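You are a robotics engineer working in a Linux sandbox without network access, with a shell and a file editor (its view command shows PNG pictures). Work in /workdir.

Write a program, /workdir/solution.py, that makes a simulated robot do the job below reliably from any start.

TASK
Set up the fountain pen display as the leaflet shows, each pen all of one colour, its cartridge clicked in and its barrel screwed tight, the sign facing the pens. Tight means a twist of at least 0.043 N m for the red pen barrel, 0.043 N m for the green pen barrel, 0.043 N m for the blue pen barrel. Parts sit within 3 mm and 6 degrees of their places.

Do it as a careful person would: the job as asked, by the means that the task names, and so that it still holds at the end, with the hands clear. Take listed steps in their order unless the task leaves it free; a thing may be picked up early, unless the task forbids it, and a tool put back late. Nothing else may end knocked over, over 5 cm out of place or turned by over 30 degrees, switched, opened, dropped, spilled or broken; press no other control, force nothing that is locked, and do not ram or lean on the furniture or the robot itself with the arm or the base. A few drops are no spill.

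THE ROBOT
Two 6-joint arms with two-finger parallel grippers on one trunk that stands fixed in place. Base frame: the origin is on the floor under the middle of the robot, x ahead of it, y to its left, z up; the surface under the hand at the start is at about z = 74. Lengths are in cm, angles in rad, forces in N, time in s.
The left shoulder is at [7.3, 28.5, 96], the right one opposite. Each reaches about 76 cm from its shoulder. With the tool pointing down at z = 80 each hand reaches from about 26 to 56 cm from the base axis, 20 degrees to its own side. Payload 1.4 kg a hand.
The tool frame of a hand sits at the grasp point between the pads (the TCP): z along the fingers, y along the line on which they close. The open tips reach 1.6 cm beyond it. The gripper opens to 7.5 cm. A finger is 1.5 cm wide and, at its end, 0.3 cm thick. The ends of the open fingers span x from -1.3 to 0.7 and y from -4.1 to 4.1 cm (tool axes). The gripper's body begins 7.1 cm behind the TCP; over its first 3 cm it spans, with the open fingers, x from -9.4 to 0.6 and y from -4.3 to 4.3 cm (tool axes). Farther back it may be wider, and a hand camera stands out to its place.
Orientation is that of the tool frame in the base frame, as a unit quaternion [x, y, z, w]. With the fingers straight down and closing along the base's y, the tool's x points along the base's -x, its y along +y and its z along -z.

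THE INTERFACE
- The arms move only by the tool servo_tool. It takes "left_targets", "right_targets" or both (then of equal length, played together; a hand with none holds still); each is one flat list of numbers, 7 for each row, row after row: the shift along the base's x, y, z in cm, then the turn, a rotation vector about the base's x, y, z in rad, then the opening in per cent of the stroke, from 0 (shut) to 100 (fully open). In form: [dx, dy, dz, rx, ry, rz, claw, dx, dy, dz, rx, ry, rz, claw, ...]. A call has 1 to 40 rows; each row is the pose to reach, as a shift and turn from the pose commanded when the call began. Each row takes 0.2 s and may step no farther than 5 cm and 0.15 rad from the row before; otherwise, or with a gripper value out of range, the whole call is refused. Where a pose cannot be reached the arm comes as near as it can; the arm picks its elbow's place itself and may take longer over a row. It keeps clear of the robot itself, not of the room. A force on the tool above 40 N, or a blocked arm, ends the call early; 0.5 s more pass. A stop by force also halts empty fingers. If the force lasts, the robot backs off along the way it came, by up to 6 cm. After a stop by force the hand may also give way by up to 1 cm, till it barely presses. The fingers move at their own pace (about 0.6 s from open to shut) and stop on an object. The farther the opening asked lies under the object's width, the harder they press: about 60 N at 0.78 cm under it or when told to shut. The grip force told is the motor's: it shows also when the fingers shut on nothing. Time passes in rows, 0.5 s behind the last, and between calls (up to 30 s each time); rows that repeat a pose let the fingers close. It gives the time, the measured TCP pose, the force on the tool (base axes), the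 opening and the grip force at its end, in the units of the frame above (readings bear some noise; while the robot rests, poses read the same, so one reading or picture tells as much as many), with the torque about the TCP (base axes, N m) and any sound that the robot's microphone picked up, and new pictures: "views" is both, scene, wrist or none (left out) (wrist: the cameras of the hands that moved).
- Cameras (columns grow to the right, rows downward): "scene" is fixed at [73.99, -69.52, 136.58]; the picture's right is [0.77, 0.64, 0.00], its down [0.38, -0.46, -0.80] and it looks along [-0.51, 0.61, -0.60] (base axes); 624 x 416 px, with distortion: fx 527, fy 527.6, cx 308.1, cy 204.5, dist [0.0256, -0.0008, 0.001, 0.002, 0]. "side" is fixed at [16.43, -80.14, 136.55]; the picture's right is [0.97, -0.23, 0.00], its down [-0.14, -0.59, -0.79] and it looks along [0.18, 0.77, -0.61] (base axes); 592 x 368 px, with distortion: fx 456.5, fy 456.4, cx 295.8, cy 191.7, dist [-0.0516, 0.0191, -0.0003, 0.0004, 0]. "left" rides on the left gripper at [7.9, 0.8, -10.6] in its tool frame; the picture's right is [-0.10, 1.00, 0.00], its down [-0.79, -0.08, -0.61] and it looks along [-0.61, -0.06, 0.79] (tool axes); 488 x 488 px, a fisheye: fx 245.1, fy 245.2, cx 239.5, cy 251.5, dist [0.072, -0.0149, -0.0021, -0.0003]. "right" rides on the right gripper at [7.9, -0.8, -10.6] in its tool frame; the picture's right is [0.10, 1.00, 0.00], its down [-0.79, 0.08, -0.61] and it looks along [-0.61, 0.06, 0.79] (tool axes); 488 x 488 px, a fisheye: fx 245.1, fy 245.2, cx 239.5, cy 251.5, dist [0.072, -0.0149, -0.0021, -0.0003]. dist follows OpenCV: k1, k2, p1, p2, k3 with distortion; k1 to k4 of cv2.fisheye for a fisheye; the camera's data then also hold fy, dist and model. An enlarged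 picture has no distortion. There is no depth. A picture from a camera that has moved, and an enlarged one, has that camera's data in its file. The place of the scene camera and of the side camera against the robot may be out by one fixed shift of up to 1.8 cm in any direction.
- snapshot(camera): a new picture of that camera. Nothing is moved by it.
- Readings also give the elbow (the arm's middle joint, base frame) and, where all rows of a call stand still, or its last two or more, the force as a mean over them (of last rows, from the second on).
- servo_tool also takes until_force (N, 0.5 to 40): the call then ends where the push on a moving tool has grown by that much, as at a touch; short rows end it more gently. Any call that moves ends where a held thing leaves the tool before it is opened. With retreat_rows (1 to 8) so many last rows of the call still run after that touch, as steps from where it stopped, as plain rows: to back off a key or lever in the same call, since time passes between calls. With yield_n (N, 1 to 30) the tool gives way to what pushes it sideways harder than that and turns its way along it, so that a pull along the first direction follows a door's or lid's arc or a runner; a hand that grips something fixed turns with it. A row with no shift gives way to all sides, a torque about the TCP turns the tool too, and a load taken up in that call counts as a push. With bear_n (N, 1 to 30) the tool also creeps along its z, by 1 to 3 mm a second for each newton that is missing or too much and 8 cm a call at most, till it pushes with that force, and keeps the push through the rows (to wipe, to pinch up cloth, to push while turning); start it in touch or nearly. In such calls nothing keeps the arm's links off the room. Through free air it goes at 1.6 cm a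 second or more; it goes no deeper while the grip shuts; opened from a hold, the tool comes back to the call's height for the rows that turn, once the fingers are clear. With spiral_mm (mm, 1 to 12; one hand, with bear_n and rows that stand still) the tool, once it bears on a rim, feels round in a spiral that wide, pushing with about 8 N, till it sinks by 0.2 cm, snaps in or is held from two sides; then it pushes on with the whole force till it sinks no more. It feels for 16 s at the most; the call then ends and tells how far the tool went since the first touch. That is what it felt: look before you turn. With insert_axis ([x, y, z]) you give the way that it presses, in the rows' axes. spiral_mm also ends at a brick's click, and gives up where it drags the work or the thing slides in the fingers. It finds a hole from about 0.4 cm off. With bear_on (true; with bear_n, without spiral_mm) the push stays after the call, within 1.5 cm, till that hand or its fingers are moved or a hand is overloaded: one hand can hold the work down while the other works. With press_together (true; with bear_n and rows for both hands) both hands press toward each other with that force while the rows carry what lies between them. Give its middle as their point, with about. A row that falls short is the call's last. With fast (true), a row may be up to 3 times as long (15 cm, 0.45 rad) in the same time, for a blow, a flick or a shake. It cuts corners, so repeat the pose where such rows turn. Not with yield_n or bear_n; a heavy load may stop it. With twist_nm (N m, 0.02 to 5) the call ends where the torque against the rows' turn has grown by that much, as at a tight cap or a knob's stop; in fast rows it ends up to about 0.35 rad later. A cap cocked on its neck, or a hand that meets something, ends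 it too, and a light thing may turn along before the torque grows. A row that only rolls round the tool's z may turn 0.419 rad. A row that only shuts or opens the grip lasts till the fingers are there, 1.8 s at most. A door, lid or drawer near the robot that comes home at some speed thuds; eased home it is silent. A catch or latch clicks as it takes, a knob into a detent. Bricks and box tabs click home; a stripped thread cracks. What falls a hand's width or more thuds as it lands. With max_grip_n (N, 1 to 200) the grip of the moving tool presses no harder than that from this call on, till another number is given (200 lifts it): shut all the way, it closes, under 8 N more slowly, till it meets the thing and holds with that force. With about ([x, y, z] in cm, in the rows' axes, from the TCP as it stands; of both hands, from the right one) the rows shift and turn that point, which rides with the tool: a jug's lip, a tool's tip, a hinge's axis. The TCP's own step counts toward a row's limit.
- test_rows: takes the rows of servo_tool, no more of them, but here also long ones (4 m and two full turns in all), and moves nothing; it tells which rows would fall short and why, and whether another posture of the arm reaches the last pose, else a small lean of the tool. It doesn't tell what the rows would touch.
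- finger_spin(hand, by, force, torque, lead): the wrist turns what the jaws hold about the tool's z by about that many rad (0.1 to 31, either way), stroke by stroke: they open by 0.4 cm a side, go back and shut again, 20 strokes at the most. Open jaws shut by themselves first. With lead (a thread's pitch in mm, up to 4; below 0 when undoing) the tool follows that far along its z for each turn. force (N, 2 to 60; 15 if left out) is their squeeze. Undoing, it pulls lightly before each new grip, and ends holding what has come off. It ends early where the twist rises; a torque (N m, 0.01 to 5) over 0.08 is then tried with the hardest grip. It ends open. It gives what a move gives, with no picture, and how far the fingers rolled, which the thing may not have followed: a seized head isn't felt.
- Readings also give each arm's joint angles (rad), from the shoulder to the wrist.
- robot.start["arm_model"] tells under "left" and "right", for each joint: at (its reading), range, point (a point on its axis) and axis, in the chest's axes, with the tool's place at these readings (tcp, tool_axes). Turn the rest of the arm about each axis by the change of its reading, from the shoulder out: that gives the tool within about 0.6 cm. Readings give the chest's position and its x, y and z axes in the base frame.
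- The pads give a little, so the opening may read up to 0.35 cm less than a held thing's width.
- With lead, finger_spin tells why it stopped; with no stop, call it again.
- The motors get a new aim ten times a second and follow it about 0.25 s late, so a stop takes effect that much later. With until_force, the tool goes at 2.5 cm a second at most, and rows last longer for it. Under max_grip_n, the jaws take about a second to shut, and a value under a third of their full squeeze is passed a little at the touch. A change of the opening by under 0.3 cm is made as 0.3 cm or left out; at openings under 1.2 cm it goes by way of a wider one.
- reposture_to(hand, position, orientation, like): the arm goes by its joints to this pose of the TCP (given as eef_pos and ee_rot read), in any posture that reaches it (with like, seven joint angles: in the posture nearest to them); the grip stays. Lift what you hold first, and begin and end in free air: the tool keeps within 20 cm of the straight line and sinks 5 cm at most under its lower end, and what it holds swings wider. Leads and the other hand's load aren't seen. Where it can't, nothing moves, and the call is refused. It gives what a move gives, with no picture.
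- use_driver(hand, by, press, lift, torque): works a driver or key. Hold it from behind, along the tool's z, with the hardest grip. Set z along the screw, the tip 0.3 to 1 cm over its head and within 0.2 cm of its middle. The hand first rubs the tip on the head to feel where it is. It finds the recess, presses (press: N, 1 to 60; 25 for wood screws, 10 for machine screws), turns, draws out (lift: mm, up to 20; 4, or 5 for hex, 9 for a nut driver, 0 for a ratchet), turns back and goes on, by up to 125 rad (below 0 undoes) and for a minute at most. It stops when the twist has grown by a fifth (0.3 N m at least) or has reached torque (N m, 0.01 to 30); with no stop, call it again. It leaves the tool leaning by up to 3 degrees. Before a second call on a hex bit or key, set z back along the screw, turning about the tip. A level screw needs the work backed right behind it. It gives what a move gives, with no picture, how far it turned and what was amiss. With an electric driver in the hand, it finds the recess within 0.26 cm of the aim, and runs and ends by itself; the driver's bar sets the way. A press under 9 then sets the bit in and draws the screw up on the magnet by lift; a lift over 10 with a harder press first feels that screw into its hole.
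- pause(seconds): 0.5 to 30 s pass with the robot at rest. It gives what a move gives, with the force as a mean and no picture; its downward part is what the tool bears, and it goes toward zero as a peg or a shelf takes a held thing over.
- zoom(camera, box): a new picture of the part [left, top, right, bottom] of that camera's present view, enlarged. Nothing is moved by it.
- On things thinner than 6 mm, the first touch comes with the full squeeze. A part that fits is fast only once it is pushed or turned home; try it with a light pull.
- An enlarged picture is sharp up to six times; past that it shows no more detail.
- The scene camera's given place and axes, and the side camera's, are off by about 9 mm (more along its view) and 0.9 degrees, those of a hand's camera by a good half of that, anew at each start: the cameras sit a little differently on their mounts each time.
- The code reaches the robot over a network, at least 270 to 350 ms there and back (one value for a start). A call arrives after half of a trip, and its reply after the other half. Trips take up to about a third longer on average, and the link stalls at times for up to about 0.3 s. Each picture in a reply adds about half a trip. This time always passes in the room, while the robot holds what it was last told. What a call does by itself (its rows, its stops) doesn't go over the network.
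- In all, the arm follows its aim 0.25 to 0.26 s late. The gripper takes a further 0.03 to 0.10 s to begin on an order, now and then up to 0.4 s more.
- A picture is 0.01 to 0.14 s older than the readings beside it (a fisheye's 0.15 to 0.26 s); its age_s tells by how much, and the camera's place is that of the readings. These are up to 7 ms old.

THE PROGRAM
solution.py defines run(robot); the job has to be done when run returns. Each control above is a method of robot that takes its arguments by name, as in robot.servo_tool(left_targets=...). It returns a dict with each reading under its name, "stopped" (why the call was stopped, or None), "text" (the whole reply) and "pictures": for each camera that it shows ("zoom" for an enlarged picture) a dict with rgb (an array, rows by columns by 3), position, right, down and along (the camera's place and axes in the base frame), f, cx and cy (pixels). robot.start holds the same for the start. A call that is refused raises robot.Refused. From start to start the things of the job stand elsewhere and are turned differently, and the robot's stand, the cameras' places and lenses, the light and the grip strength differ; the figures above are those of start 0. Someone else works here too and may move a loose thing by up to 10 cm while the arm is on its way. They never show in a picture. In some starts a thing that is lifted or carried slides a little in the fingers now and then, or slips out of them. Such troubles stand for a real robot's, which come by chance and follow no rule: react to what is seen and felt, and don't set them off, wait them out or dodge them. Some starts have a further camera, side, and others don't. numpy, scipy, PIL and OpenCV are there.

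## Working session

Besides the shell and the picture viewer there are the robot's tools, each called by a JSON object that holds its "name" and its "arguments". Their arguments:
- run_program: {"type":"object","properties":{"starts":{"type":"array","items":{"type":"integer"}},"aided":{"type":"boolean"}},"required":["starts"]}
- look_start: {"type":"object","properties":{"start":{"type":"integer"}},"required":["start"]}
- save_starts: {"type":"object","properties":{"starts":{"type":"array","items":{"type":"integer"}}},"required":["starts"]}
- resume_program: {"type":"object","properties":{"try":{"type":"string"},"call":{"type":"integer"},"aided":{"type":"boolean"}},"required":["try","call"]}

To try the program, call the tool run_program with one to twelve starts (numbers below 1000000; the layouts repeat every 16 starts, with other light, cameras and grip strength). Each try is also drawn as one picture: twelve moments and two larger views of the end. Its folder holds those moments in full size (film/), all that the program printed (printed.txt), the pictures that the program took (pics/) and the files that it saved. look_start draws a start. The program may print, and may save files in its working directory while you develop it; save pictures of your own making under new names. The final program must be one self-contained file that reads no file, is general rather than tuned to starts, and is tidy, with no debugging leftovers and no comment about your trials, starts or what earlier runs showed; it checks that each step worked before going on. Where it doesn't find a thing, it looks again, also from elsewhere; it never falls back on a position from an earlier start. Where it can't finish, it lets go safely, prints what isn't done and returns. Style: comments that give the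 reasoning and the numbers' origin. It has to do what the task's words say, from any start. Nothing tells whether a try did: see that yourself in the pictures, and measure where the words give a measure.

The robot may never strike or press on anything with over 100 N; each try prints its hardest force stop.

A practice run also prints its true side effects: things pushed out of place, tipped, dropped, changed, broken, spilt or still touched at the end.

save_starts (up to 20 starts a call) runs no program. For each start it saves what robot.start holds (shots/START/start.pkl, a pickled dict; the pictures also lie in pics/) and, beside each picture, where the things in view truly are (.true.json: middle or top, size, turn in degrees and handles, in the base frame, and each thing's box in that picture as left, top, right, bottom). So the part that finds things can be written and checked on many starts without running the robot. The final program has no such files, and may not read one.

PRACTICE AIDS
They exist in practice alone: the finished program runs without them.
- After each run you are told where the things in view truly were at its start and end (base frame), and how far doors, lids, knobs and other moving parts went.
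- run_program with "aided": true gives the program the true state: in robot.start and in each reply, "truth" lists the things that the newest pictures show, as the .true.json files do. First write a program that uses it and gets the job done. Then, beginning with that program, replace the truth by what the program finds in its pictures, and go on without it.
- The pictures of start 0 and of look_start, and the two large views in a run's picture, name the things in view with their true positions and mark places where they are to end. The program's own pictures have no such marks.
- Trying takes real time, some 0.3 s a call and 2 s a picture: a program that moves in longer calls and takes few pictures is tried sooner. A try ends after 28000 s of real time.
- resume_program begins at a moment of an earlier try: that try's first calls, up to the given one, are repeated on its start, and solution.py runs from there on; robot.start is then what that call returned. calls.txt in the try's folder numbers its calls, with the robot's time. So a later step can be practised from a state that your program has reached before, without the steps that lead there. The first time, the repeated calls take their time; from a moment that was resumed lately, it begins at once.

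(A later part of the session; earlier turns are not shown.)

```bash
cd /workdir && cat src/60_world.py src/30_vision.py
```

```text
# ----------------------------------------------------------------------------------------------
# The world as the robot believes it to be, and looking at it.
# ----------------------------------------------------------------------------------------------


def table_hull(shades):
    """Where the table is in a view from above. It is convex: outside the hull of its colour is floor."""
    green = cv2.erode((shades == SHADES.index("table")).astype(np.uint8), np.ones((5, 5)))
    _, labels, stats, _ = cv2.connectedComponentsWithStats(green)
    if len(stats) < 2:
        return green
    large = 1 + np.flatnonzero(stats[1:, 4] > 0.08 * stats[1:, 4].max())
    hull = cv2.convexHull(cv2.findNonZero(np.isin(labels, large).astype(np.uint8)))
    return cv2.fillConvexPoly(np.zeros_like(green), hull, 1)


class FixedCamera:
    def __init__(self, robot, name, belief):
        self.name, self.lens = name, View(robot.start["pictures"][name])
        self.mount = belief.add(self.lens.told, variances(1.2, 1.2, 1.7, 0.014, 0.014, 0.014))

    def camera(self):
        return self.mount.value

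    def camera_nodes(self):
        return [self.mount]


class World:
    AREA = (14, 84, -62, 62)  # the part of the table that the arms can get at: x and y, from and to

    def __init__(self, robot):
        self.robot, self.belief = robot, Belief()
        self.arms = [Arm(robot, side, self.belief) for side in ("left", "right")]
        self.fixed = [FixedCamera(robot, name, self.belief) for name in ("scene", "side")
                      if name in robot.start["pictures"]]
        self.stand, self.leaflet = Stand("stand"), Leaflet("leaflet")
        self.nib_holder, self.barrel_holder = NibHolder("nib holder"), BarrelHolder("barrel holder")
        self.sign, self.bottle = Sign("sign"), Bottle("bottle")
        self.nibs, self.cartridges, self.barrels = ({c: kind(c) for c in COLOURS} for kind in (Nib, Cartridge, Barrel))
        self.things = [self.stand, self.nib_holder, self.barrel_holder, self.leaflet, self.sign, self.bottle,
                       *self.nibs.values(), *self.cartridges.values(), *self.barrels.values()]
        for thing in self.things:
            thing.node = self.belief.add(HERE, np.eye(6))
        self.sign.base = self.bottle.base = self.stand
        for colour, nib in self.nibs.items():
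            nib.base, nib.seat = self.stand, shift(*Stand.SOCKETS[colour], -Nib.clear)
            self.cartridges[colour].base = self.barrels[colour].base = nib
        self.table_colour = {}
        for eye in self.arms + self.fixed:
            self.prepare(eye, eye.lens)
            self.table_colour[eye] = self.sample_table(eye, eye.lens)
        top = np.max([table_hull(self.from_above(eye, eye.lens, 0, 0.5)[2]) for eye in self.fixed], axis=0)
        self.edge_map = 0.5 * cv2.distanceTransform(np.pad(top[1:-1, 1:-1], 1), cv2.DIST_L2, 3)

    def inland(self, x, y):
        """How far places lie inside the table's edge."""
        rows, columns = self.edge_map.shape
        return self.edge_map[np.clip(2 * (y - self.AREA[2]), 0, rows - 1).astype(int),
                             np.clip(2 * (x - self.AREA[0]), 0, columns - 1).astype(int)]

    def other(self, arm):
        return self.arms[1 - self.arms.index(arm)]

    def known(self, but=()):
        return [thing for thing in self.things if thing.known and thing not in but]

    def put(self, thing, parent, T, spread):
        """Take a thing to be at T in its parent's frame, whatever was believed before."""
        thing.parent, thing.known = parent, True
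        self.belief.reset(thing.node, T, spread)

    def attach(self, thing, parent):
        """From now on a thing moves with this parent (None for the table)."""
        if parent is None:
            self.belief.restate(thing.node, thing.pose, thing.nodes())
        else:
            self.belief.restate(thing.node, lambda: inv(parent.pose()) @ thing.pose(), thing.nodes() + parent.nodes())
        thing.parent = parent

    def turn_round(self, thing):
        self.belief.restate(thing.node, lambda: thing.node.value @ thing.reversed, [thing.node])

    def sample_table(self, eye, view):
        """The table's colour in a camera: the median of what is greenish where the table must be."""
        grid = np.array([(x, y, TABLE) for x in range(30, 64, 2) for y in range(-44, 45, 2)])
        uv = view.pixels(apply(inv(eye.camera()), grid))
        rgb = view.sample(uv[view.shows(uv)])
        greenish = rgb[(rgb[:, 1] > 1.12 * rgb[:, 0]) & (rgb[:, 1] > rgb[:, 2])]
        return np.median(greenish if len(greenish) > 20 else rgb, axis=0)

    def prepare(self, eye, view, holder=None):
        """Mark what the robot hides in a picture. The hand that holds what is looked at may well
        be behind it, and is left to cover()."""
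        into = inv(eye.camera())
        view.hidden[:] = 0
        for arm in self.arms:
            hand, limbs = arm.hulls()
            doubt = math.sqrt(np.trace(self.belief.predict(
                lambda: inv(eye.camera()) @ arm.pose(), eye.camera_nodes() + arm.nodes())[1][:3, :3]))
            if arm is eye or arm is not holder:
                view.hide([apply(into, corners) for corners in hand], 0.05 + min(doubt, 1.0))
            if arm is not eye:
                view.hide([apply(into, corners) for corners in limbs], min(doubt, 1.0))

    def picture(self, eye, points=None, margin=1.0):
        """A new picture, enlarged to show these points if any are given."""
        if points is None:
            view = View(self.robot.snapshot(camera=eye.name)["pictures"][eye.name])
        else:
            P, size = apply(inv(eye.camera()), points), eye.lens.size
            uv = np.clip(eye.lens.pixels(P), 0, size)
            span = np.ptp(uv, axis=0) + 2 * margin * eye.lens.f / np.linalg.norm(P, axis=1).mean()
            half = size * np.clip((span / size).max(), 1 / 6, 0.7) / 2
            middle = np.clip((uv.min(axis=0) + uv.max(axis=0)) / 2, half, size - half)
            box = [int(v) for v in np.r_[middle - half, middle + half]]
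            view = View(self.robot.zoom(camera=eye.name, box=box)["pictures"]["zoom"])
        if eye in self.arms:
            eye.note_picture(view)
        return view

    def cover(self, thing, T):
        """A test of which points of a thing at T the other things hide."""
        boxes = [(inv(T) @ B, low, high) for other in self.known([thing]) for B, low, high in other.placed_boxes()
                 if other is not thing.parent or isinstance(thing, Part)]
        if thing.known and thing.parent in self.arms:
            boxes += [(inv(thing.node.value), hull.min(axis=0), hull.max(axis=0)) for hull in hand_hulls(thing.parent.gap)]
        return lambda points, eye: Boxes(boxes).hide(points, eye, 0.04) if boxes else np.zeros(len(points), bool)

    def expect(self, eye, thing):
        """A thing's pose in a camera's frame, and its covariance."""
        T, spread = self.belief.predict(lambda: inv(eye.camera()) @ thing.pose(), eye.camera_nodes() + thing.nodes())
        return T, spread + Belief.FLOOR

    def learn(self, eye, thing, fit):
        self.belief.update(lambda: inv(eye.camera()) @ thing.pose(), eye.camera_nodes() + thing.nodes(), fit)

    def fit(self, eye, view, thing, widen):
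        """Fit a thing where it is expected; with `widen`, also nearby in case it has shifted."""
        (T, spread), cover = self.expect(eye, thing), self.cover(thing, thing.pose())
        fit = fit_outline(view, thing.outline, T, spread, hidden=cover)
        if widen and fit.seen >= 14 and fit.agree < 0.8:
            if isinstance(thing, Rod) and not isinstance(thing.parent, Thing):
                # From afar, one end of a rod looks much like the other.
                self.turn_round(thing)
                other = fit_outline(view, thing.outline, *self.expect(eye, thing), hidden=self.cover(thing, thing.pose()))
                if other.seen >= 0.6 * fit.seen and other.agree > max(fit.agree + 0.2, 0.75):
                    return other
                self.turn_round(thing)
            play = thing.play(0.5)
            wider = max((fit_outline(view, thing.outline, T, spread + play, guess, 0.35, cover)
                         for guess in likely_poses(view, thing.outline, T, spread + play, cover)), key=lambda f: f.score)
            if wider.seen >= 14 and wider.agree > max(fit.agree + 0.12, 0.66):
                self.belief.loosen(thing.node, play)
                return wider
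        return fit

    def observe(self, eye, view, thing, least=0.6, widen=True):
        """Learn from a picture where a thing is. True if it is seen, False if it should show and
        does not, None if too little of it could show."""
        self.prepare(eye, view, thing.parent)
        fit = self.fit(eye, view, thing, widen)
        if fit.seen < 14:
            return None
        # Past the fingers that hold it by its end, a hand's own camera misjudges a nib unit's turn.
        if (isinstance(thing, Nib) and fit.agree > 0.5 and thing.parent is not self.stand
                and not (thing.parent is eye and thing.held_by_end())):
            cover = self.cover(thing, thing.pose())
            roll = thing.roll_in(view, fit.T, cover)
            if roll is not None:
                self.belief.loosen(thing.node, variances(0, 0, 0, 0, 0, roll / 2))
                self.learn(eye, thing, Fit(fit.T, np.eye(6)[5:] / 0.02, np.array([roll / 0.02])))
                fit = fit_outline(view, thing.outline, *self.expect(eye, thing), fit.T @ spin(2, roll), hidden=cover)
        if fit.agree < least:
            return False
        self.learn(eye, thing, fit)
        return True

    def touch(self, part, height):
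        """Learn that a part rests this high over its seat."""
        def read():
            return inv(part.place()) @ part.pose()
        T = read()
        self.belief.update(read, part.nodes() + part.base.nodes(),
                           Fit(T, np.eye(6)[2:3] / 0.06, np.array([(height - T[2, 3]) / 0.06])))

    def see_fingers(self, arm, view):
        """The fingers in the hand's own picture tell how its camera is mounted."""
        def read():
            return inv(arm.mount.value)
        T, spread = self.belief.predict(read, [arm.mount])
        view.hidden[:] = 0
        edges = finger_edges(arm.gap)
        fit = fit_outline(view, lambda eye: edges, T, spread + Belief.FLOOR)
        if fit.agree > 0.6:
            self.belief.update(read, [arm.mount], fit)
        return fit

    def from_above(self, eye, view, height, grain):
        """A grid over the table at some height, and the shade that the picture shows at each point."""
        x0, x1, y0, y1 = self.AREA
        x, y = np.meshgrid(np.arange(x0, x1, grain), np.arange(y0, y1, grain))
        uv = view.pixels(apply(inv(eye.camera()), np.stack([x, y, np.full(x.shape, TABLE + height)], -1)))
        return x, y, view.shades(uv, self.table_colour[eye])

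    def candidates(self, eye, view, thing, count):
        """The likeliest places and turns of a thing on the table, from its patches."""
        self.prepare(eye, view)
        view.hide([apply(inv(eye.camera()) @ T, box_corners(low, high)) for other in self.known([thing])
                   for T, low, high in other.placed_boxes()], 0.1)
        x, y, shades = self.from_above(eye, view, thing.plane, thing.grain)
        self.prepare(eye, view)
        unseen = (shades == SHADES.index("unseen")) | (cv2.dilate(table_hull(shades), np.ones((5, 5))) == 0)
        layers = {shade: np.where(unseen, 0.7 if shade == "table" else 0.2, shades == SHADES.index(shade))
                  .astype(np.float32) for shade, _, _ in thing.patches}
        size = math.ceil(1.2 * np.abs([area for _, _, area in thing.patches]).max() / thing.grain) + 3
        u, v = np.meshgrid(*[np.arange(-size, size + 1) * thing.grain] * 2)
        best, best_yaw = np.full(x.shape, -9, np.float32), np.zeros(x.shape)
        for yaw in thing.yaws:
            a, b = u * math.cos(yaw) + v * math.sin(yaw), v * math.cos(yaw) - u * math.sin(yaw)
            kernels = dict.fromkeys(layers, 0.0)
            for shade, weight, (a0, a1, b0, b1) in thing.patches:
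                inside = (a >= a0) & (a <= a1) & (b >= b0) & (b <= b1)
                kernels[shade] = kernels[shade] + weight * inside / inside.sum()
            score = sum(cv2.filter2D(layers[shade], -1, kernel.astype(np.float32)) for shade, kernel in kernels.items())
            best_yaw[score > best] = yaw
            best = np.maximum(best, score)
        found = []
        while len(found) < count and best.max() > 0.33:
            k = np.unravel_index(best.argmax(), best.shape)
            found.append((x[k], y[k], best_yaw[k], float(best[k])))
            best[np.hypot(x - x[k], y - y[k]) < 0.45 * size * thing.grain] = -9
        return found

    def marked(self, eye, view, thing, T):
        """The share of a thing's visible marks that have their shade, when it is at T in the camera's frame."""
        if not thing.marks:
            return 1.0
        shades = view.shades(view.pixels(apply(T, [point for point, _ in thing.marks])), self.table_colour[eye])
        hits = [SHADES[k] in allowed for k, (_, allowed) in zip(shades, thing.marks) if SHADES[k] != "unseen"]
        return float(np.mean(hits)) if hits else 0.0

    def search(self, eye, view, thing, least):
        """Look for a thing anywhere on the table. Its best fit, or None."""
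        camera = self.belief.predict(eye.camera, eye.camera_nodes())[1]
        into, places, best = inv(eye.camera()), self.candidates(eye, view, thing, 3), Fit(HERE)

        def better(T, reach):
            spread = thing.doubt(T, 2.0, 0.2) + carried(into @ T, camera) + Belief.FLOOR
            fit = fit_outline(view, thing.outline, into @ T, spread, None, reach, self.cover(thing, T))
            good = fit.agree > least and fit.score > best.score and self.marked(eye, view, thing, fit.T) >= 0.5
            return fit if good else best

        # The patches place a thing only roughly, so the fit starts from several sides of that.
        for k in range(7):
            aside = (0, 0) if k == 0 else thing.reach * np.array([math.cos(2.1 * k + k // 4), math.sin(2.1 * k + k // 4)])
            for (x, y, yaw, score), turned in itertools.product(places, thing.turns):
                if k == 0 or score > 0.6 * places[0][3]:
                    best = better(thing.resting(x + aside[0], y + aside[1], yaw + turned), thing.reach)
            if best.agree > 0.9:
                break
        if best.count and math.pi in thing.turns:
            best = better(eye.camera() @ best.T @ thing.reversed, thing.reach / 2)
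        return best if best.count > 20 else None

    def surprise(self, eye, thing, fit):
        return self.belief.surprise(lambda: inv(eye.camera()) @ thing.pose(), eye.camera_nodes() + thing.nodes(), fit)

    def locate(self, eye, view, thing):
        """Search for a thing and take it to be where it is found."""
< truncated lines 273-299 >
...rray([picture["f"], picture.get("fy", picture["f"])], float)
        self.centre = np.array([picture["cx"], picture["cy"]], float)
        self.dist = None if picture.get("dist") is None else np.asarray(picture["dist"], float)
        self.fisheye = picture.get("model") == "fisheye"
        self.hidden = np.zeros(self.rgb.shape[:2], np.uint8)
        self._blurred = {}

    def pixels(self, points):
        """Points in the camera's frame -> pixels."""
        P = np.asarray(points, float)
        if self.fisheye:
            r = np.maximum(np.hypot(P[..., 0], P[..., 1]), 1e-9)
            t = np.minimum(np.arctan2(r, P[..., 2]), 1.5)
            k1, k2, k3, k4 = self.dist[:4]
            t2 = t * t
            bent = t * (1 + t2 * (k1 + t2 * (k2 + t2 * (k3 + t2 * k4))))
            return P[..., :2] * (bent / r)[..., None] * self.f + self.centre
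        u = P[..., :2] / np.maximum(P[..., 2:], 0.05)
        if self.dist is not None:
            k1, k2, p1, p2 = self.dist[:4]
            x, y = u[..., 0], u[..., 1]
            r2 = np.minimum(x * x + y * y, 2.0)
            s = 1 + k1 * r2 + k2 * r2 * r2
            u = np.stack([x * s + 2 * p1 * x * y + p2 * (r2 + 2 * x * x),
                          y * s + p1 * (r2 + 2 * y * y) + 2 * p2 * x * y], -1)
        return u * self.f + self.centre

    def blurred(self, sigma):
        if sigma not in self._blurred:
            self._blurred[sigma] = cv2.GaussianBlur(self.rgb, (0, 0), sigma)
        return self._blurred[sigma]

    def sample(self, uv, sigma=0.7):
        uv = np.asarray(uv, np.float32)
        grid = uv.reshape(len(uv), -1, 2)
        found = cv2.remap(self.blurred(sigma), grid[..., 0], grid[..., 1], cv2.INTER_LINEAR,
                          borderMode=cv2.BORDER_REPLICATE)
        return found.reshape(uv.shape[:-1] + (3,))

    def shows(self, uv):
        """Which pixels lie in the picture and are not behind the robot."""
        inside = np.all((uv > 2) & (uv < self.size - 3), axis=-1)
        if self.fisheye:
            inside &= np.linalg.norm(uv - self.centre, axis=-1) < 0.6 * self.size[0]
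        at = np.clip(uv, 0, self.size - 1).astype(int)
        return inside & (self.hidden[at[..., 1], at[..., 0]] == 0)

    def hide(self, solids, margin):
        """Mark what convex solids (corner lists in the camera's frame) cover, plus a margin."""
        for corners in solids:
            corners = corners[corners[:, 2] > 0.5]
            if len(corners) < 3:
                continue
            hull = cv2.convexHull(np.clip(self.pixels(corners), -9999, 9999).astype(np.int32))
            cv2.fillConvexPoly(self.hidden, hull, 1)
            rim = margin * self.f[0] / np.linalg.norm(corners, axis=1).mean()
            cv2.polylines(self.hidden, [hull], True, 1, int(min(2 * rim + 2, 200)))

    def shades(self, uv, table):
        """The index in SHADES of what each pixel shows, given the table's colour in this camera."""
        rgb = self.sample(uv)
        level = np.log(rgb + 8) - np.log(table + 8)
        tint = level[..., ::2] - level[..., 1:2] + TINTS["table"]
        found = np.argmin([np.square(tint - typical).sum(axis=-1) for typical in TINTS.values()], axis=0)
        found[rgb.max(axis=-1) < 0.27 * table.max()] = SHADES.index("dark")
        found[~self.shows(uv)] = SHADES.index("unseen")
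        return found


# How the colour changes when an edge is crossed outward; ANY accepts every change.
ANY = np.zeros(3)
LIGHTER = unit([1, 1, 1])
LEAVING = {"red": unit([-2, 1, 1]), "green": unit([1, -2, 1]), "blue": unit([1, 1, -2])}


def edge_rows(points, along, outward, change, weight=1.0):
    """An outline is an array with one row per sample: place, tangent, outward, change, weight."""
    rows = np.zeros((len(points), 13))
    rows[:, :3], rows[:, 3:6], rows[:, 6:9] = points, along, outward
    rows[:, 9:12], rows[:, 12] = change, weight
    return rows


def line_edge(a, b, outward, change, step, weight=1.0):
    a, b = np.asarray(a, float), np.asarray(b, float)
    n = max(2, round(norm(b - a) / step))
    part = (np.arange(n) + 1) / (n + 1)
    return edge_rows(a + np.outer(part, b - a), unit(b - a), outward, change, weight)


def polygon_edge(corners, change, step, weight=1.0):
    corners = np.asarray(corners, float)
    return np.vstack([line_edge(a, b, unit((a + b) / 2 - corners.mean(axis=0)), change, step, weight)
                      for a, b in zip(corners, np.roll(corners, -1, axis=0))])


def circle_edge(centre, radius, change, n, weight=1.0, middle=0.0, span=2 * math.pi, outward=None):
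    a = middle + span * ((np.arange(n) + 0.5) / n - 0.5)
    out = np.c_[np.cos(a), np.sin(a), np.zeros(n)]
    return edge_rows(np.asarray(centre, float) + radius * out, np.c_[-out[:, 1], out[:, 0], out[:, 2]],
                     out if outward is None else outward, change, weight)


def near_arc(eye, z, radius, outward, change, weight=1.0, span=2.1):
    """The part of a ring round the z axis that faces the eye."""
    return circle_edge((0, 0, z), radius, change, round(4.3 * span), weight, math.atan2(eye[1], eye[0]), span, outward)


def flanks(eye, low, high, change, step, weight=1.0):
    """The two sides of a cylinder or cone between rings (z, radius), as seen from the eye."""
    (z0, r0), (z1, r1) = low, high
    touch = (r0 + (r1 - r0) / (z1 - z0) * (eye[2] - z0)) / max(math.hypot(eye[0], eye[1]), 1e-6)
    if abs(touch) > 0.9:
        return np.zeros((0, 13))
    angles = math.atan2(eye[1], eye[0]) + math.acos(touch) * np.array([-1, 1])
    return np.vstack([line_edge(r0 * out + z0 * EZ, r1 * out + z1 * EZ, out, change, step, weight)
                      for out in np.c_[np.cos(angles), np.sin(angles), np.zeros(2)]])


def box_edges(eye, low, high, step, foot=1.0):
    """The edges of a box that show from the eye. Its lower ones, lost in shadow, weigh `foot`."""
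    parts = []
    for axis in range(3):
        i, j = (axis + 1) % 3, (axis + 2) % 3
        for si, sj in itertools.product((-1, 1), repeat=2):
            a = np.array(low, float)
            a[i], a[j] = (high if si > 0 else low)[i], (high if sj > 0 else low)[j]
            if si * (eye[i] - a[i]) > 0 or sj * (eye[j] - a[j]) > 0:
                b = a.copy()
                b[axis] = high[axis]
                parts.append(line_edge(a, b, unit(si * np.eye(3)[i] + sj * np.eye(3)[j]), ANY, step,
                                       foot if b[2] == low[2] else 1.0))
    return np.vstack(parts)


def skyline(eye, low, high, rounding, change, step):
    """The outer edges of a box that is padded all round by `rounding`, as seen from the eye."""
    parts = []
    for axis in range(3):
        i, j = (axis + 1) % 3, (axis + 2) % 3
        for si, sj in itertools.product((-1, 1), repeat=2):
            a = np.array(low, float)
            a[i], a[j] = (high if si > 0 else low)[i], (high if sj > 0 else low)[j]
            if (si * (eye[i] - a[i]) > rounding) != (sj * (eye[j] - a[j]) > rounding):
                b, out = a.copy(), unit(np.cross(np.eye(3)[axis], eye - a))
                b[axis] = high[axis]
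                out *= np.sign(si * out[i] + sj * out[j])
                parts.append(line_edge(a + rounding * out, b + rounding * out, out, change, step,
                                       0.4 if b[2] == low[2] else 1.0))
    return np.vstack(parts)


def rectangle(x, y, z, half_x, half_y):
    return np.array([[x - half_x, y - half_y, z], [x + half_x, y - half_y, z],
                     [x + half_x, y + half_y, z], [x - half_x, y + half_y, z]])


def hexagon(x, y, z, across_flats):
    """Its flats face along x."""
    a = math.pi / 6 + np.arange(6) * math.pi / 3
    return np.c_[np.cos(a), np.sin(a), np.zeros(6)] * across_flats / math.sqrt(3) + (x, y, z)


def find_edges(view, uv, normal, change, reach):
    """Along each normal, the two likeliest edges: their offsets (pixels) and strengths."""
    step = 1.0 if reach <= 14 else 2.0 if reach <= 40 else 3.0
    s = np.arange(-math.ceil(reach / step) - 2, math.ceil(reach / step) + 3) * step
    line = uv[:, None] + s[None, :, None] * normal[:, None]
    side = np.c_[-normal[:, 1], normal[:, 0]][:, None] * 1.3 * step
    profile = sum(view.sample(line + k * side, 0.7 * step) for k in (-1, 0, 1)) / 3
    signed = np.any(change != 0, axis=1)[:, None]

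    def slope(values):
        g = values[:, 2:] - values[:, :-2]
        return np.where(signed, np.einsum("nsc,nc->ns", g, change), np.linalg.norm(g, axis=2))

    # Ratios of brightness rank the edges, as they stay the same in shadow. Plain differences
    # place them, as the lens blurs those evenly.
    ratio, plain = slope(np.log(profile + 14)), np.linalg.norm(profile[:, 2:] - profile[:, :-2], axis=2)
    rank = ratio[:, 1:-1]
    peak = (rank >= ratio[:, :-2]) & (rank > ratio[:, 2:]) & (rank > 0.04)
    score = np.where(peak, np.minimum(rank, 0.3) + 0.1 * rank, 0) * np.exp(-0.5 * (s[2:-2] / reach) ** 2)
    offsets, strengths, row = [], [], np.arange(len(uv))
    for _ in range(2):
        k = score.argmax(axis=1)
        strengths.append(np.where(score[row, k] > 0, rank[row, k], 0))
        score[row, k] = 0
        near = np.clip(k[:, None] + np.arange(3), 1, plain.shape[1] - 2)
        j = near[row, np.take_along_axis(plain, near, 1).argmax(axis=1)]
        a, b, c = (plain[row, j + d] for d in (-1, 0, 1))
        offsets.append(s[j + 1] + step * np.clip(0.5 * (c - a) / np.maximum(2 * b - a - c, 1e-6), -1, 1))
    return np.array(offsets).T, np.array(strengths).T


class Fit:
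    """What a picture tells of a pose: `rows @ (step from T) = rest`, each row good to about 1."""

    def __init__(self, T, rows=np.zeros((0, 6)), rest=None, agree=0.0, count=0, seen=0):
        self.T, self.rows, self.rest = T, rows, np.zeros(len(rows)) if rest is None else rest
        self.agree, self.count, self.seen = agree, count, seen

    @property
    def score(self):
        return self.count * self.agree ** 3


def pixel_slopes(view, T, points, normal):
    """How far each sample moves along its normal for a step of the pose."""
    P = apply(T, points)
    here = view.pixels(P)
    pull = np.stack([((view.pixels(P + 1e-3 * axis) - here) * normal).sum(axis=1) for axis in T[:3, :3].T], 1) / 1e-3
    return here, np.c_[pull, np.cross(points, pull)]


def likely_poses(view, outline, T, spread, hidden):
    """Of thousands of poses drawn around T, the few at which the outline lies best on changes of colour."""
    eye = inv(T)[:3, 3]
    edges = outline(eye)
    edges = edges[~hidden(edges[:, :3], eye)]
    edges = edges[::1 + len(edges) // 120]
    steps = np.random.default_rng(0).multivariate_normal(np.zeros(6), spread, 4000, check_valid="ignore")
    poses = np.tile(np.eye(4), (len(steps), 1, 1))
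    poses[:, :3, :3], poses[:, :3, 3] = Rotation.from_rotvec(steps[:, 3:]).as_matrix(), steps[:, :3]
    poses, blur = T @ poses, max(1, round(0.08 * view.f[0] / norm(eye)))
    inner, outer = (view.pixels(apply(poses, edges[:, :3] + way * edges[:, 6:9])) for way in (-0.16, 0.16))
    change = np.log(view.sample(outer, blur) + 14) - np.log(view.sample(inner, blur) + 14)
    # A change of the expected kind says more than just any change.
    strength = np.where(edges[:, 9:12].any(axis=1), np.tanh((change * edges[:, 9:12]).sum(axis=2) / 0.4),
                        0.5 * np.tanh(np.linalg.norm(change, axis=2) / 0.4))
    score = np.where(view.shows(inner) & view.shows(outer), strength, 0.2) @ edges[:, 12]
    places, found = view.pixels(apply(poses, edges[::8, :3])), []
    for _ in range(5):
        found.append(score.argmax())
        score[np.linalg.norm(places - places[found[-1]], axis=2).mean(axis=1) < 3 * blur] = -np.inf
    return poses[found]


def fit_outline(view, outline, prior, spread, guess=None, reach_cm=None, hidden=None):
    """Move a thing's pose in the camera's frame till its outline lies on the picture's edges.

    outline(eye) gives the edges seen from a point of the thing's frame. The pose is expected at
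    `prior` with covariance `spread`. hidden(points, eye) tells which samples other things cover.
    """
    T = prior if guess is None else guess
    # A seventh unknown lets the whole outline swell, as blur and exposure make it do.
    stiffness = np.diag(np.r_[np.zeros(6), 1 / 0.4 ** 2])
    stiffness[:6, :6] = inv(spread + 1e-10 * np.eye(6))
    reach, swell = None, 0.0
    while True:
        eye = inv(T)[:3, 3]
        edges = outline(eye)
        P = apply(T, edges[:, :3])
        uv = view.pixels(P)
        seen = view.shows(uv) & (P[:, 2] > 1)
        if hidden and seen.any():
            seen[seen] = ~hidden(edges[seen, :3], eye)
        if seen.sum() < 8:
            return Fit(T)
        edges, uv, per_cm = edges[seen], uv[seen], view.f[0] / np.median(np.linalg.norm(P[seen], axis=1))
        tangent, outward = (view.pixels(apply(T, edges[:, :3] + 0.01 * edges[:, k:k + 3])) - uv for k in (3, 6))
        normal = unit(np.c_[-tangent[:, 1], tangent[:, 0]])
        normal *= np.where((normal * outward).sum(axis=1) < 0, -1, 1)[:, None]
        finest = max(2.5, 0.05 * per_cm)
        if reach is None:
            J = pixel_slopes(view, T, edges[:, :3], normal)[1]
            likely = 2.5 * math.sqrt(np.percentile(((J @ spread) * J).sum(axis=1), 80))
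            reach = max(min(likely, (reach_cm or 1.2) * per_cm, 70), 1.6 * finest)
        offsets, strengths = find_edges(view, uv, normal, edges[:, 9:12], reach)
        strengths *= view.shows(uv[:, None] + offsets[..., None] * normal[:, None])
        row = np.arange(len(uv))
        for part in (0.5, 0.28, 0.18):
            scale = part * reach
            now, J = pixel_slopes(view, T, edges[:, :3], normal)
            J = np.c_[J, np.ones(len(J))]
            miss = offsets - ((now - uv) * normal).sum(axis=1)[:, None] - swell
            trust = np.minimum(strengths / 0.15, 1) / (1 + (miss / (1.5 * scale)) ** 2) ** 2
            best = trust.argmax(axis=1)
            miss, trust = miss[row, best], trust[row, best]
            # Neighbouring samples share their errors, so each counts for a quarter.
            w = 0.25 * trust * edges[:, 12] / scale ** 2
            info, pull = J.T @ (J * w[:, None]), J.T @ (w * miss)
            step = np.linalg.solve(info + stiffness, pull + stiffness @ np.r_[gap_between(T, prior), -swell])
            T, swell = nudge(T, step[:6]), swell + step[6]
        if reach <= finest:
            break
        reach = max(finest, 0.55 * reach)
    good = (np.abs(miss) < 0.5 * finest) & (strengths[row, best] > 0)
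    pull = pull - info @ step - stiffness[6] * swell
    share = info[:6, 6] / (info[6, 6] + stiffness[6, 6])
    sizes, axes = np.linalg.eigh(info[:6, :6] - np.outer(share, info[6, :6]))
    sizes, axes = np.sqrt(sizes[sizes > 1e-3]), axes[:, sizes > 1e-3]
    return Fit(T, axes.T * sizes[:, None], axes.T @ (pull[:6] - share * pull[6]) / sizes,
               float(np.average(good, weights=edges[:, 12])), int(good.sum()), len(good))
```

```bash
cd /workdir && tail -14 src/60_world.py && head -20 src/30_vision.py && cat src/75_look.py
```

```text
            best = better(eye.camera() @ best.T @ thing.reversed, thing.reach / 2)
        return best if best.count > 20 else None

    def surprise(self, eye, thing, fit):
        return self.belief.surprise(lambda: inv(eye.camera()) @ thing.pose(), eye.camera_nodes() + thing.nodes(), fit)

    def locate(self, eye, view, thing):
        """Search for a thing and take it to be where it is found."""
        fit = self.search(eye, view, thing, thing.sure)
        if fit is not None:
            T = thing.settled(eye.camera() @ fit.T)
            self.put(thing, None, T, thing.doubt(T, 10, 0.5))
            self.learn(eye, thing, fit)
        return fit is not None


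# ----------------------------------------------------------------------------------------------
# Pictures, and fitting a known outline to one.
# ----------------------------------------------------------------------------------------------

# Typical tints as (log R/G, log B/G), with the picture balanced so that the table has its own.
TINTS = {"table": (-0.27, -0.21), "white": (0.0, 0.0), "wood": (0.2, -0.42),
         "red": (0.8, 0.0), "green": (-0.68, -0.56), "blue": (-0.35, 0.55)}
SHADES = list(TINTS) + ["dark", "unseen"]


class View:
    """One picture with its lens. `told` is the camera's pose as the robot reports it."""

    def __init__(self, picture):
        self.rgb = np.asarray(picture["rgb"], np.float32)
        self.size = np.array(self.rgb.shape[1::-1])
        axes = np.array([picture["right"], picture["down"], picture["along"]], float).T
        self.told = pose(Rotation.from_matrix(axes).as_matrix(), picture["position"])


# ----------------------------------------------------------------------------------------------
# Getting about and finding things.
# ----------------------------------------------------------------------------------------------


class Lookout:
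    def __init__(self, robot):
        self.world = World(robot)
        self.planner, self.colours_known = Planner(self.world), False

    def way(self, arm, angles):
        stops = self.planner.route(arm, angles)
        return np.vstack([arm.sweep(a, b) for a, b in zip(stops, stops[1:])])

    def travel(self, arm, angles):
        arm.follow(self.way(arm, angles))

    @staticmethod
    def parking(arm):
        """Out to its own side, where it hides little and is out of the other arm's way."""
        side = np.sign(arm.chain.base[1, 3])
        return arm.solve(placed(aimed(0.9 * side, 0), (23, 50 * side, 99)))[0]

    def parked(self, arm):
        return np.abs(self.parking(arm) - arm.angles()).max() < 0.15

    def park(self, arm):
        if not self.parked(arm):
            self.travel(arm, self.parking(arm))

    def nearest_arms(self, point):
        return sorted(self.world.arms, key=lambda arm: norm(arm.chain.base[:3, 3] - point))

    def go_and_see(self, arm, point, **options):
        """Point the hand's camera at a place. False if the arm cannot."""
        self.park(self.world.other(arm))
        angles = self.planner.viewpoint(arm, point, **options)
        if angles is not None:
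            self.travel(arm, angles)
        return angles is not None

    def look(self, eye, things, points=None, margin=1.0):
        """Take an enlarged picture and learn from it. Tells for each thing whether it was seen."""
        world = self.world
        view = world.picture(eye, things[-1].corners() if points is None else points, margin)
        if eye in world.arms:
            world.see_fingers(eye, view)
        for block in (world.stand, world.nib_holder, world.barrel_holder):
            if block.known and block not in things:
                world.observe(eye, view, block, 0.8, widen=False)
        return [world.observe(eye, view, thing) for thing in things]

    def seen_anyhow(self, part):
        """Whether a hand still feels a part, or a fixed camera sees it."""
        return (part.parent in self.world.arms and part.parent.gap > 0.15
                or any(self.look(eye, [part], margin=3.0)[0] for eye in self.world.fixed))

    def sees(self, part):
        """Whether a part is where it is believed to be."""
        for arm in self.nearest_arms(part.middle()):
            if self.go_and_see(arm, part.middle(), ignore=[part], distance=18):
                if isinstance(part.parent, Thing):
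                    self.recognise(arm, self.world.picture(arm), part.parent.block())
                seen = self.look(arm, [part], margin=4)[0]
                if seen is not None:
                    return seen
        return self.seen_anyhow(part)

    def spot(self, eye, view, thing):
        """Search a whole picture for a thing, and make sure of it in an enlarged one."""
        for x, y, yaw, _ in self.world.candidates(eye, view, thing, 2):
            T = thing.resting(x, y, yaw)
            corners = np.vstack([apply(T @ local, box_corners(low, high)) for local, low, high in thing.boxes])
            if self.world.locate(eye, self.world.picture(eye, corners, 3.0), thing):
                return True
        return False

    def find(self, things):
        """Find things anywhere on the table: from the fixed cameras, then with the hands'.
        What is not found is left unknown."""
        world, missing = self.world, list(things)
        last = [thing.middle() for thing in things if thing.known]
        for thing in things:
            thing.known = False

        def search(eye):
            view = world.picture(eye)
            for thing in list(missing):
                if self.spot(eye, view, thing):
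                    missing.remove(thing)
                    self.furnish(thing)
            return not missing

        for arm in world.arms:
            self.park(arm)
        if any(search(eye) for eye in world.fixed):
            return
        # What they cannot see lies behind something, so the hands look down from all over.
        places = [(x, y, TABLE) for x in (58, 36) for y in (24, 42, 6, -12, -30, -45)]
        places.sort(key=lambda place: min([norm(place - point) for point in last], default=0))
        for place in map(np.array, places):
            arm = self.nearest_arms(place)[0]
            if self.go_and_see(arm, place, distance=24, lowest=90, steep=True) and search(arm):
                return

    def furnish(self, holder):
        """What stands in a holder is known as soon as the holder is."""
        world = self.world
        if holder is world.nib_holder and not world.sign.known:
            world.put(world.sign, holder, holder.SIGN, variances(0.05, 0.05, 0.03, 0.03, 0.005, 0.005))
        if holder is world.barrel_holder and not world.barrels["red"].known:
            self.set_out(world.barrels, COLOURS)
            self.set_out(world.cartridges, COLOURS)

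    def set_out(self, parts, order):
        holder = self.world.barrel_holder
        for colour, x in zip(order, holder.PLACES):
            part = parts[colour]
            self.world.put(part, holder, shift(x, *part.in_holder), variances(0.03, 0.03, 0.02, 0.012, 0.012, 0.1))

    def read_colours(self, eye):
        """Which way round the barrel holder stands, and which colour where in it. False if the
        picture leaves a doubt."""
        world, holder = self.world, self.world.barrel_holder
        view = world.picture(eye, np.vstack([holder.corners(), holder.middle() + 9 * EZ]))
        if not world.observe(eye, view, holder):
            return False
        for _ in range(2):
            clear = all([self.vote(eye, view, parts) for parts in (world.barrels, world.cartridges)])
            fits = [world.fit(eye, view, rod, False) for rod in (*world.barrels.values(), *world.cartridges.values())]
            if clear and sum(fit.agree > 0.6 for fit in fits) >= 4:
                return True
            world.turn_round(holder)
        return False

    def vote(self, eye, view, parts):
        """Set a row of rods out by the shades at their places. Tells whether those are clear."""
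        world, holder, rod, votes = self.world, self.world.barrel_holder, parts["red"], []
        for x in holder.PLACES:
            points = np.add((x, *rod.in_holder), np.outer(np.linspace(0.35, 0.7, 8) * rod.length, EZ))
            shades = view.shades(view.pixels(apply(inv(eye.camera()) @ holder.pose(), points)), world.table_colour[eye])
            votes.append({colour: int(np.sum(shades == SHADES.index(colour))) for colour in COLOURS})
        tally = sorted((sum(vote[colour] for vote, colour in zip(votes, order)), order)
                       for order in itertools.permutations(COLOURS))
        self.set_out(parts, tally[-1][1])
        return tally[-1][0] >= tally[-2][0] + 5

    def recognise(self, eye, view, block):
        """Learn from a known block how a camera stands, however far out that is."""
        world = self.world
        if world.observe(eye, view, block, 0.85, widen=False):
            return True
        fit = world.search(eye, view, block, 0.8)
        if fit is None:
            return False
        if world.surprise(eye, block, fit) > 6 and eye in world.arms:
            if block is world.stand and self.follow_stand():
                return self.recognise(eye, view, block)
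            eye.unsettle(0.7)
        if world.surprise(eye, block, fit) > 6:
            return False
        world.learn(eye, block, fit)
        return True

    def follow_stand(self):
        """The stand is loose. If a fixed camera misses it, it is found anew; tells whether it had moved."""
        world, before = self.world, self.world.stand.pose()
        for eye in world.fixed:
            if world.observe(eye, world.picture(eye, world.stand.corners(), 3), world.stand, 0.7):
                break
            if self.spot(eye, world.picture(eye), world.stand):
                break
        return norm(gap_between(before, world.stand.pose()) * (1, 1, 1, 0, 0, 10)) > 1

    def calibrate(self, arm):
        """The joints read some degrees wrong. Views of the blocks from four sides tell by how much."""
        world, sides = self.world, []
        holders = sorted((world.nib_holder, world.barrel_holder), key=lambda h: norm(h.middle() - arm.chain.base[:3, 3]))
        for turn in range(8):
            target = holders[0] if turn in (1, 2, 5) else world.stand
            if not self.go_and_see(arm, target.middle(), ignore=[target], distance=26 + 2 * turn % 6, unlike=sides,
                                   lowest=93, bent=len(sides) < 3):
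                continue
            view = world.picture(arm)
            world.see_fingers(arm, view)
            if self.recognise(arm, view, target):
                for block in (world.stand, *holders):
                    if block is not target:
                        world.observe(arm, view, block, 0.85, widen=False)
                self.look(arm, [target])
                if target is world.barrel_holder and not self.colours_known:
                    self.colours_known = self.read_colours(arm)
                sides.append(unit(target.middle() - arm.camera()[:3, 3]))
            if len(sides) == 4:
                return
        if not sides:
            raise Trouble(f"the {arm.name} hand's camera does not find the stand")

    def survey(self):
        world = self.world
        for arm in world.arms:
            world.see_fingers(arm, arm.lens)
        # Till all is found, the hands keep above the tallest part and short of the leaflet.
        self.planner.unexplored = [(HERE, (60, -70, TABLE), (90, 70, 101)), (HERE, (14, -70, TABLE), (90, 70, 85))]
        blocks = [world.stand, world.barrel_holder, world.nib_holder]
        self.find(blocks + [world.leaflet])
        for block in blocks:
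            if not block.known:
                raise Trouble(f"cannot find the {block.name}")
        if world.leaflet.known:
            del self.planner.unexplored[0]
        for eye in world.fixed:
            self.recognise(eye, world.picture(eye, world.stand.corners(), 5), world.stand)
        self.colours_known = any(self.read_colours(eye) for eye in world.fixed)
        for arm in world.arms:
            self.calibrate(arm)
        for arm in self.nearest_arms(world.barrel_holder.middle()) * 2:
            if not self.colours_known and self.go_and_see(arm, world.barrel_holder.middle(), ignore=world.things):
                self.colours_known = self.read_colours(arm)
        if not self.colours_known:
            raise Trouble("cannot tell the colours in the barrel holder")
        self.find([world.bottle, *world.nibs.values()])
        self.planner.unexplored.pop()
```

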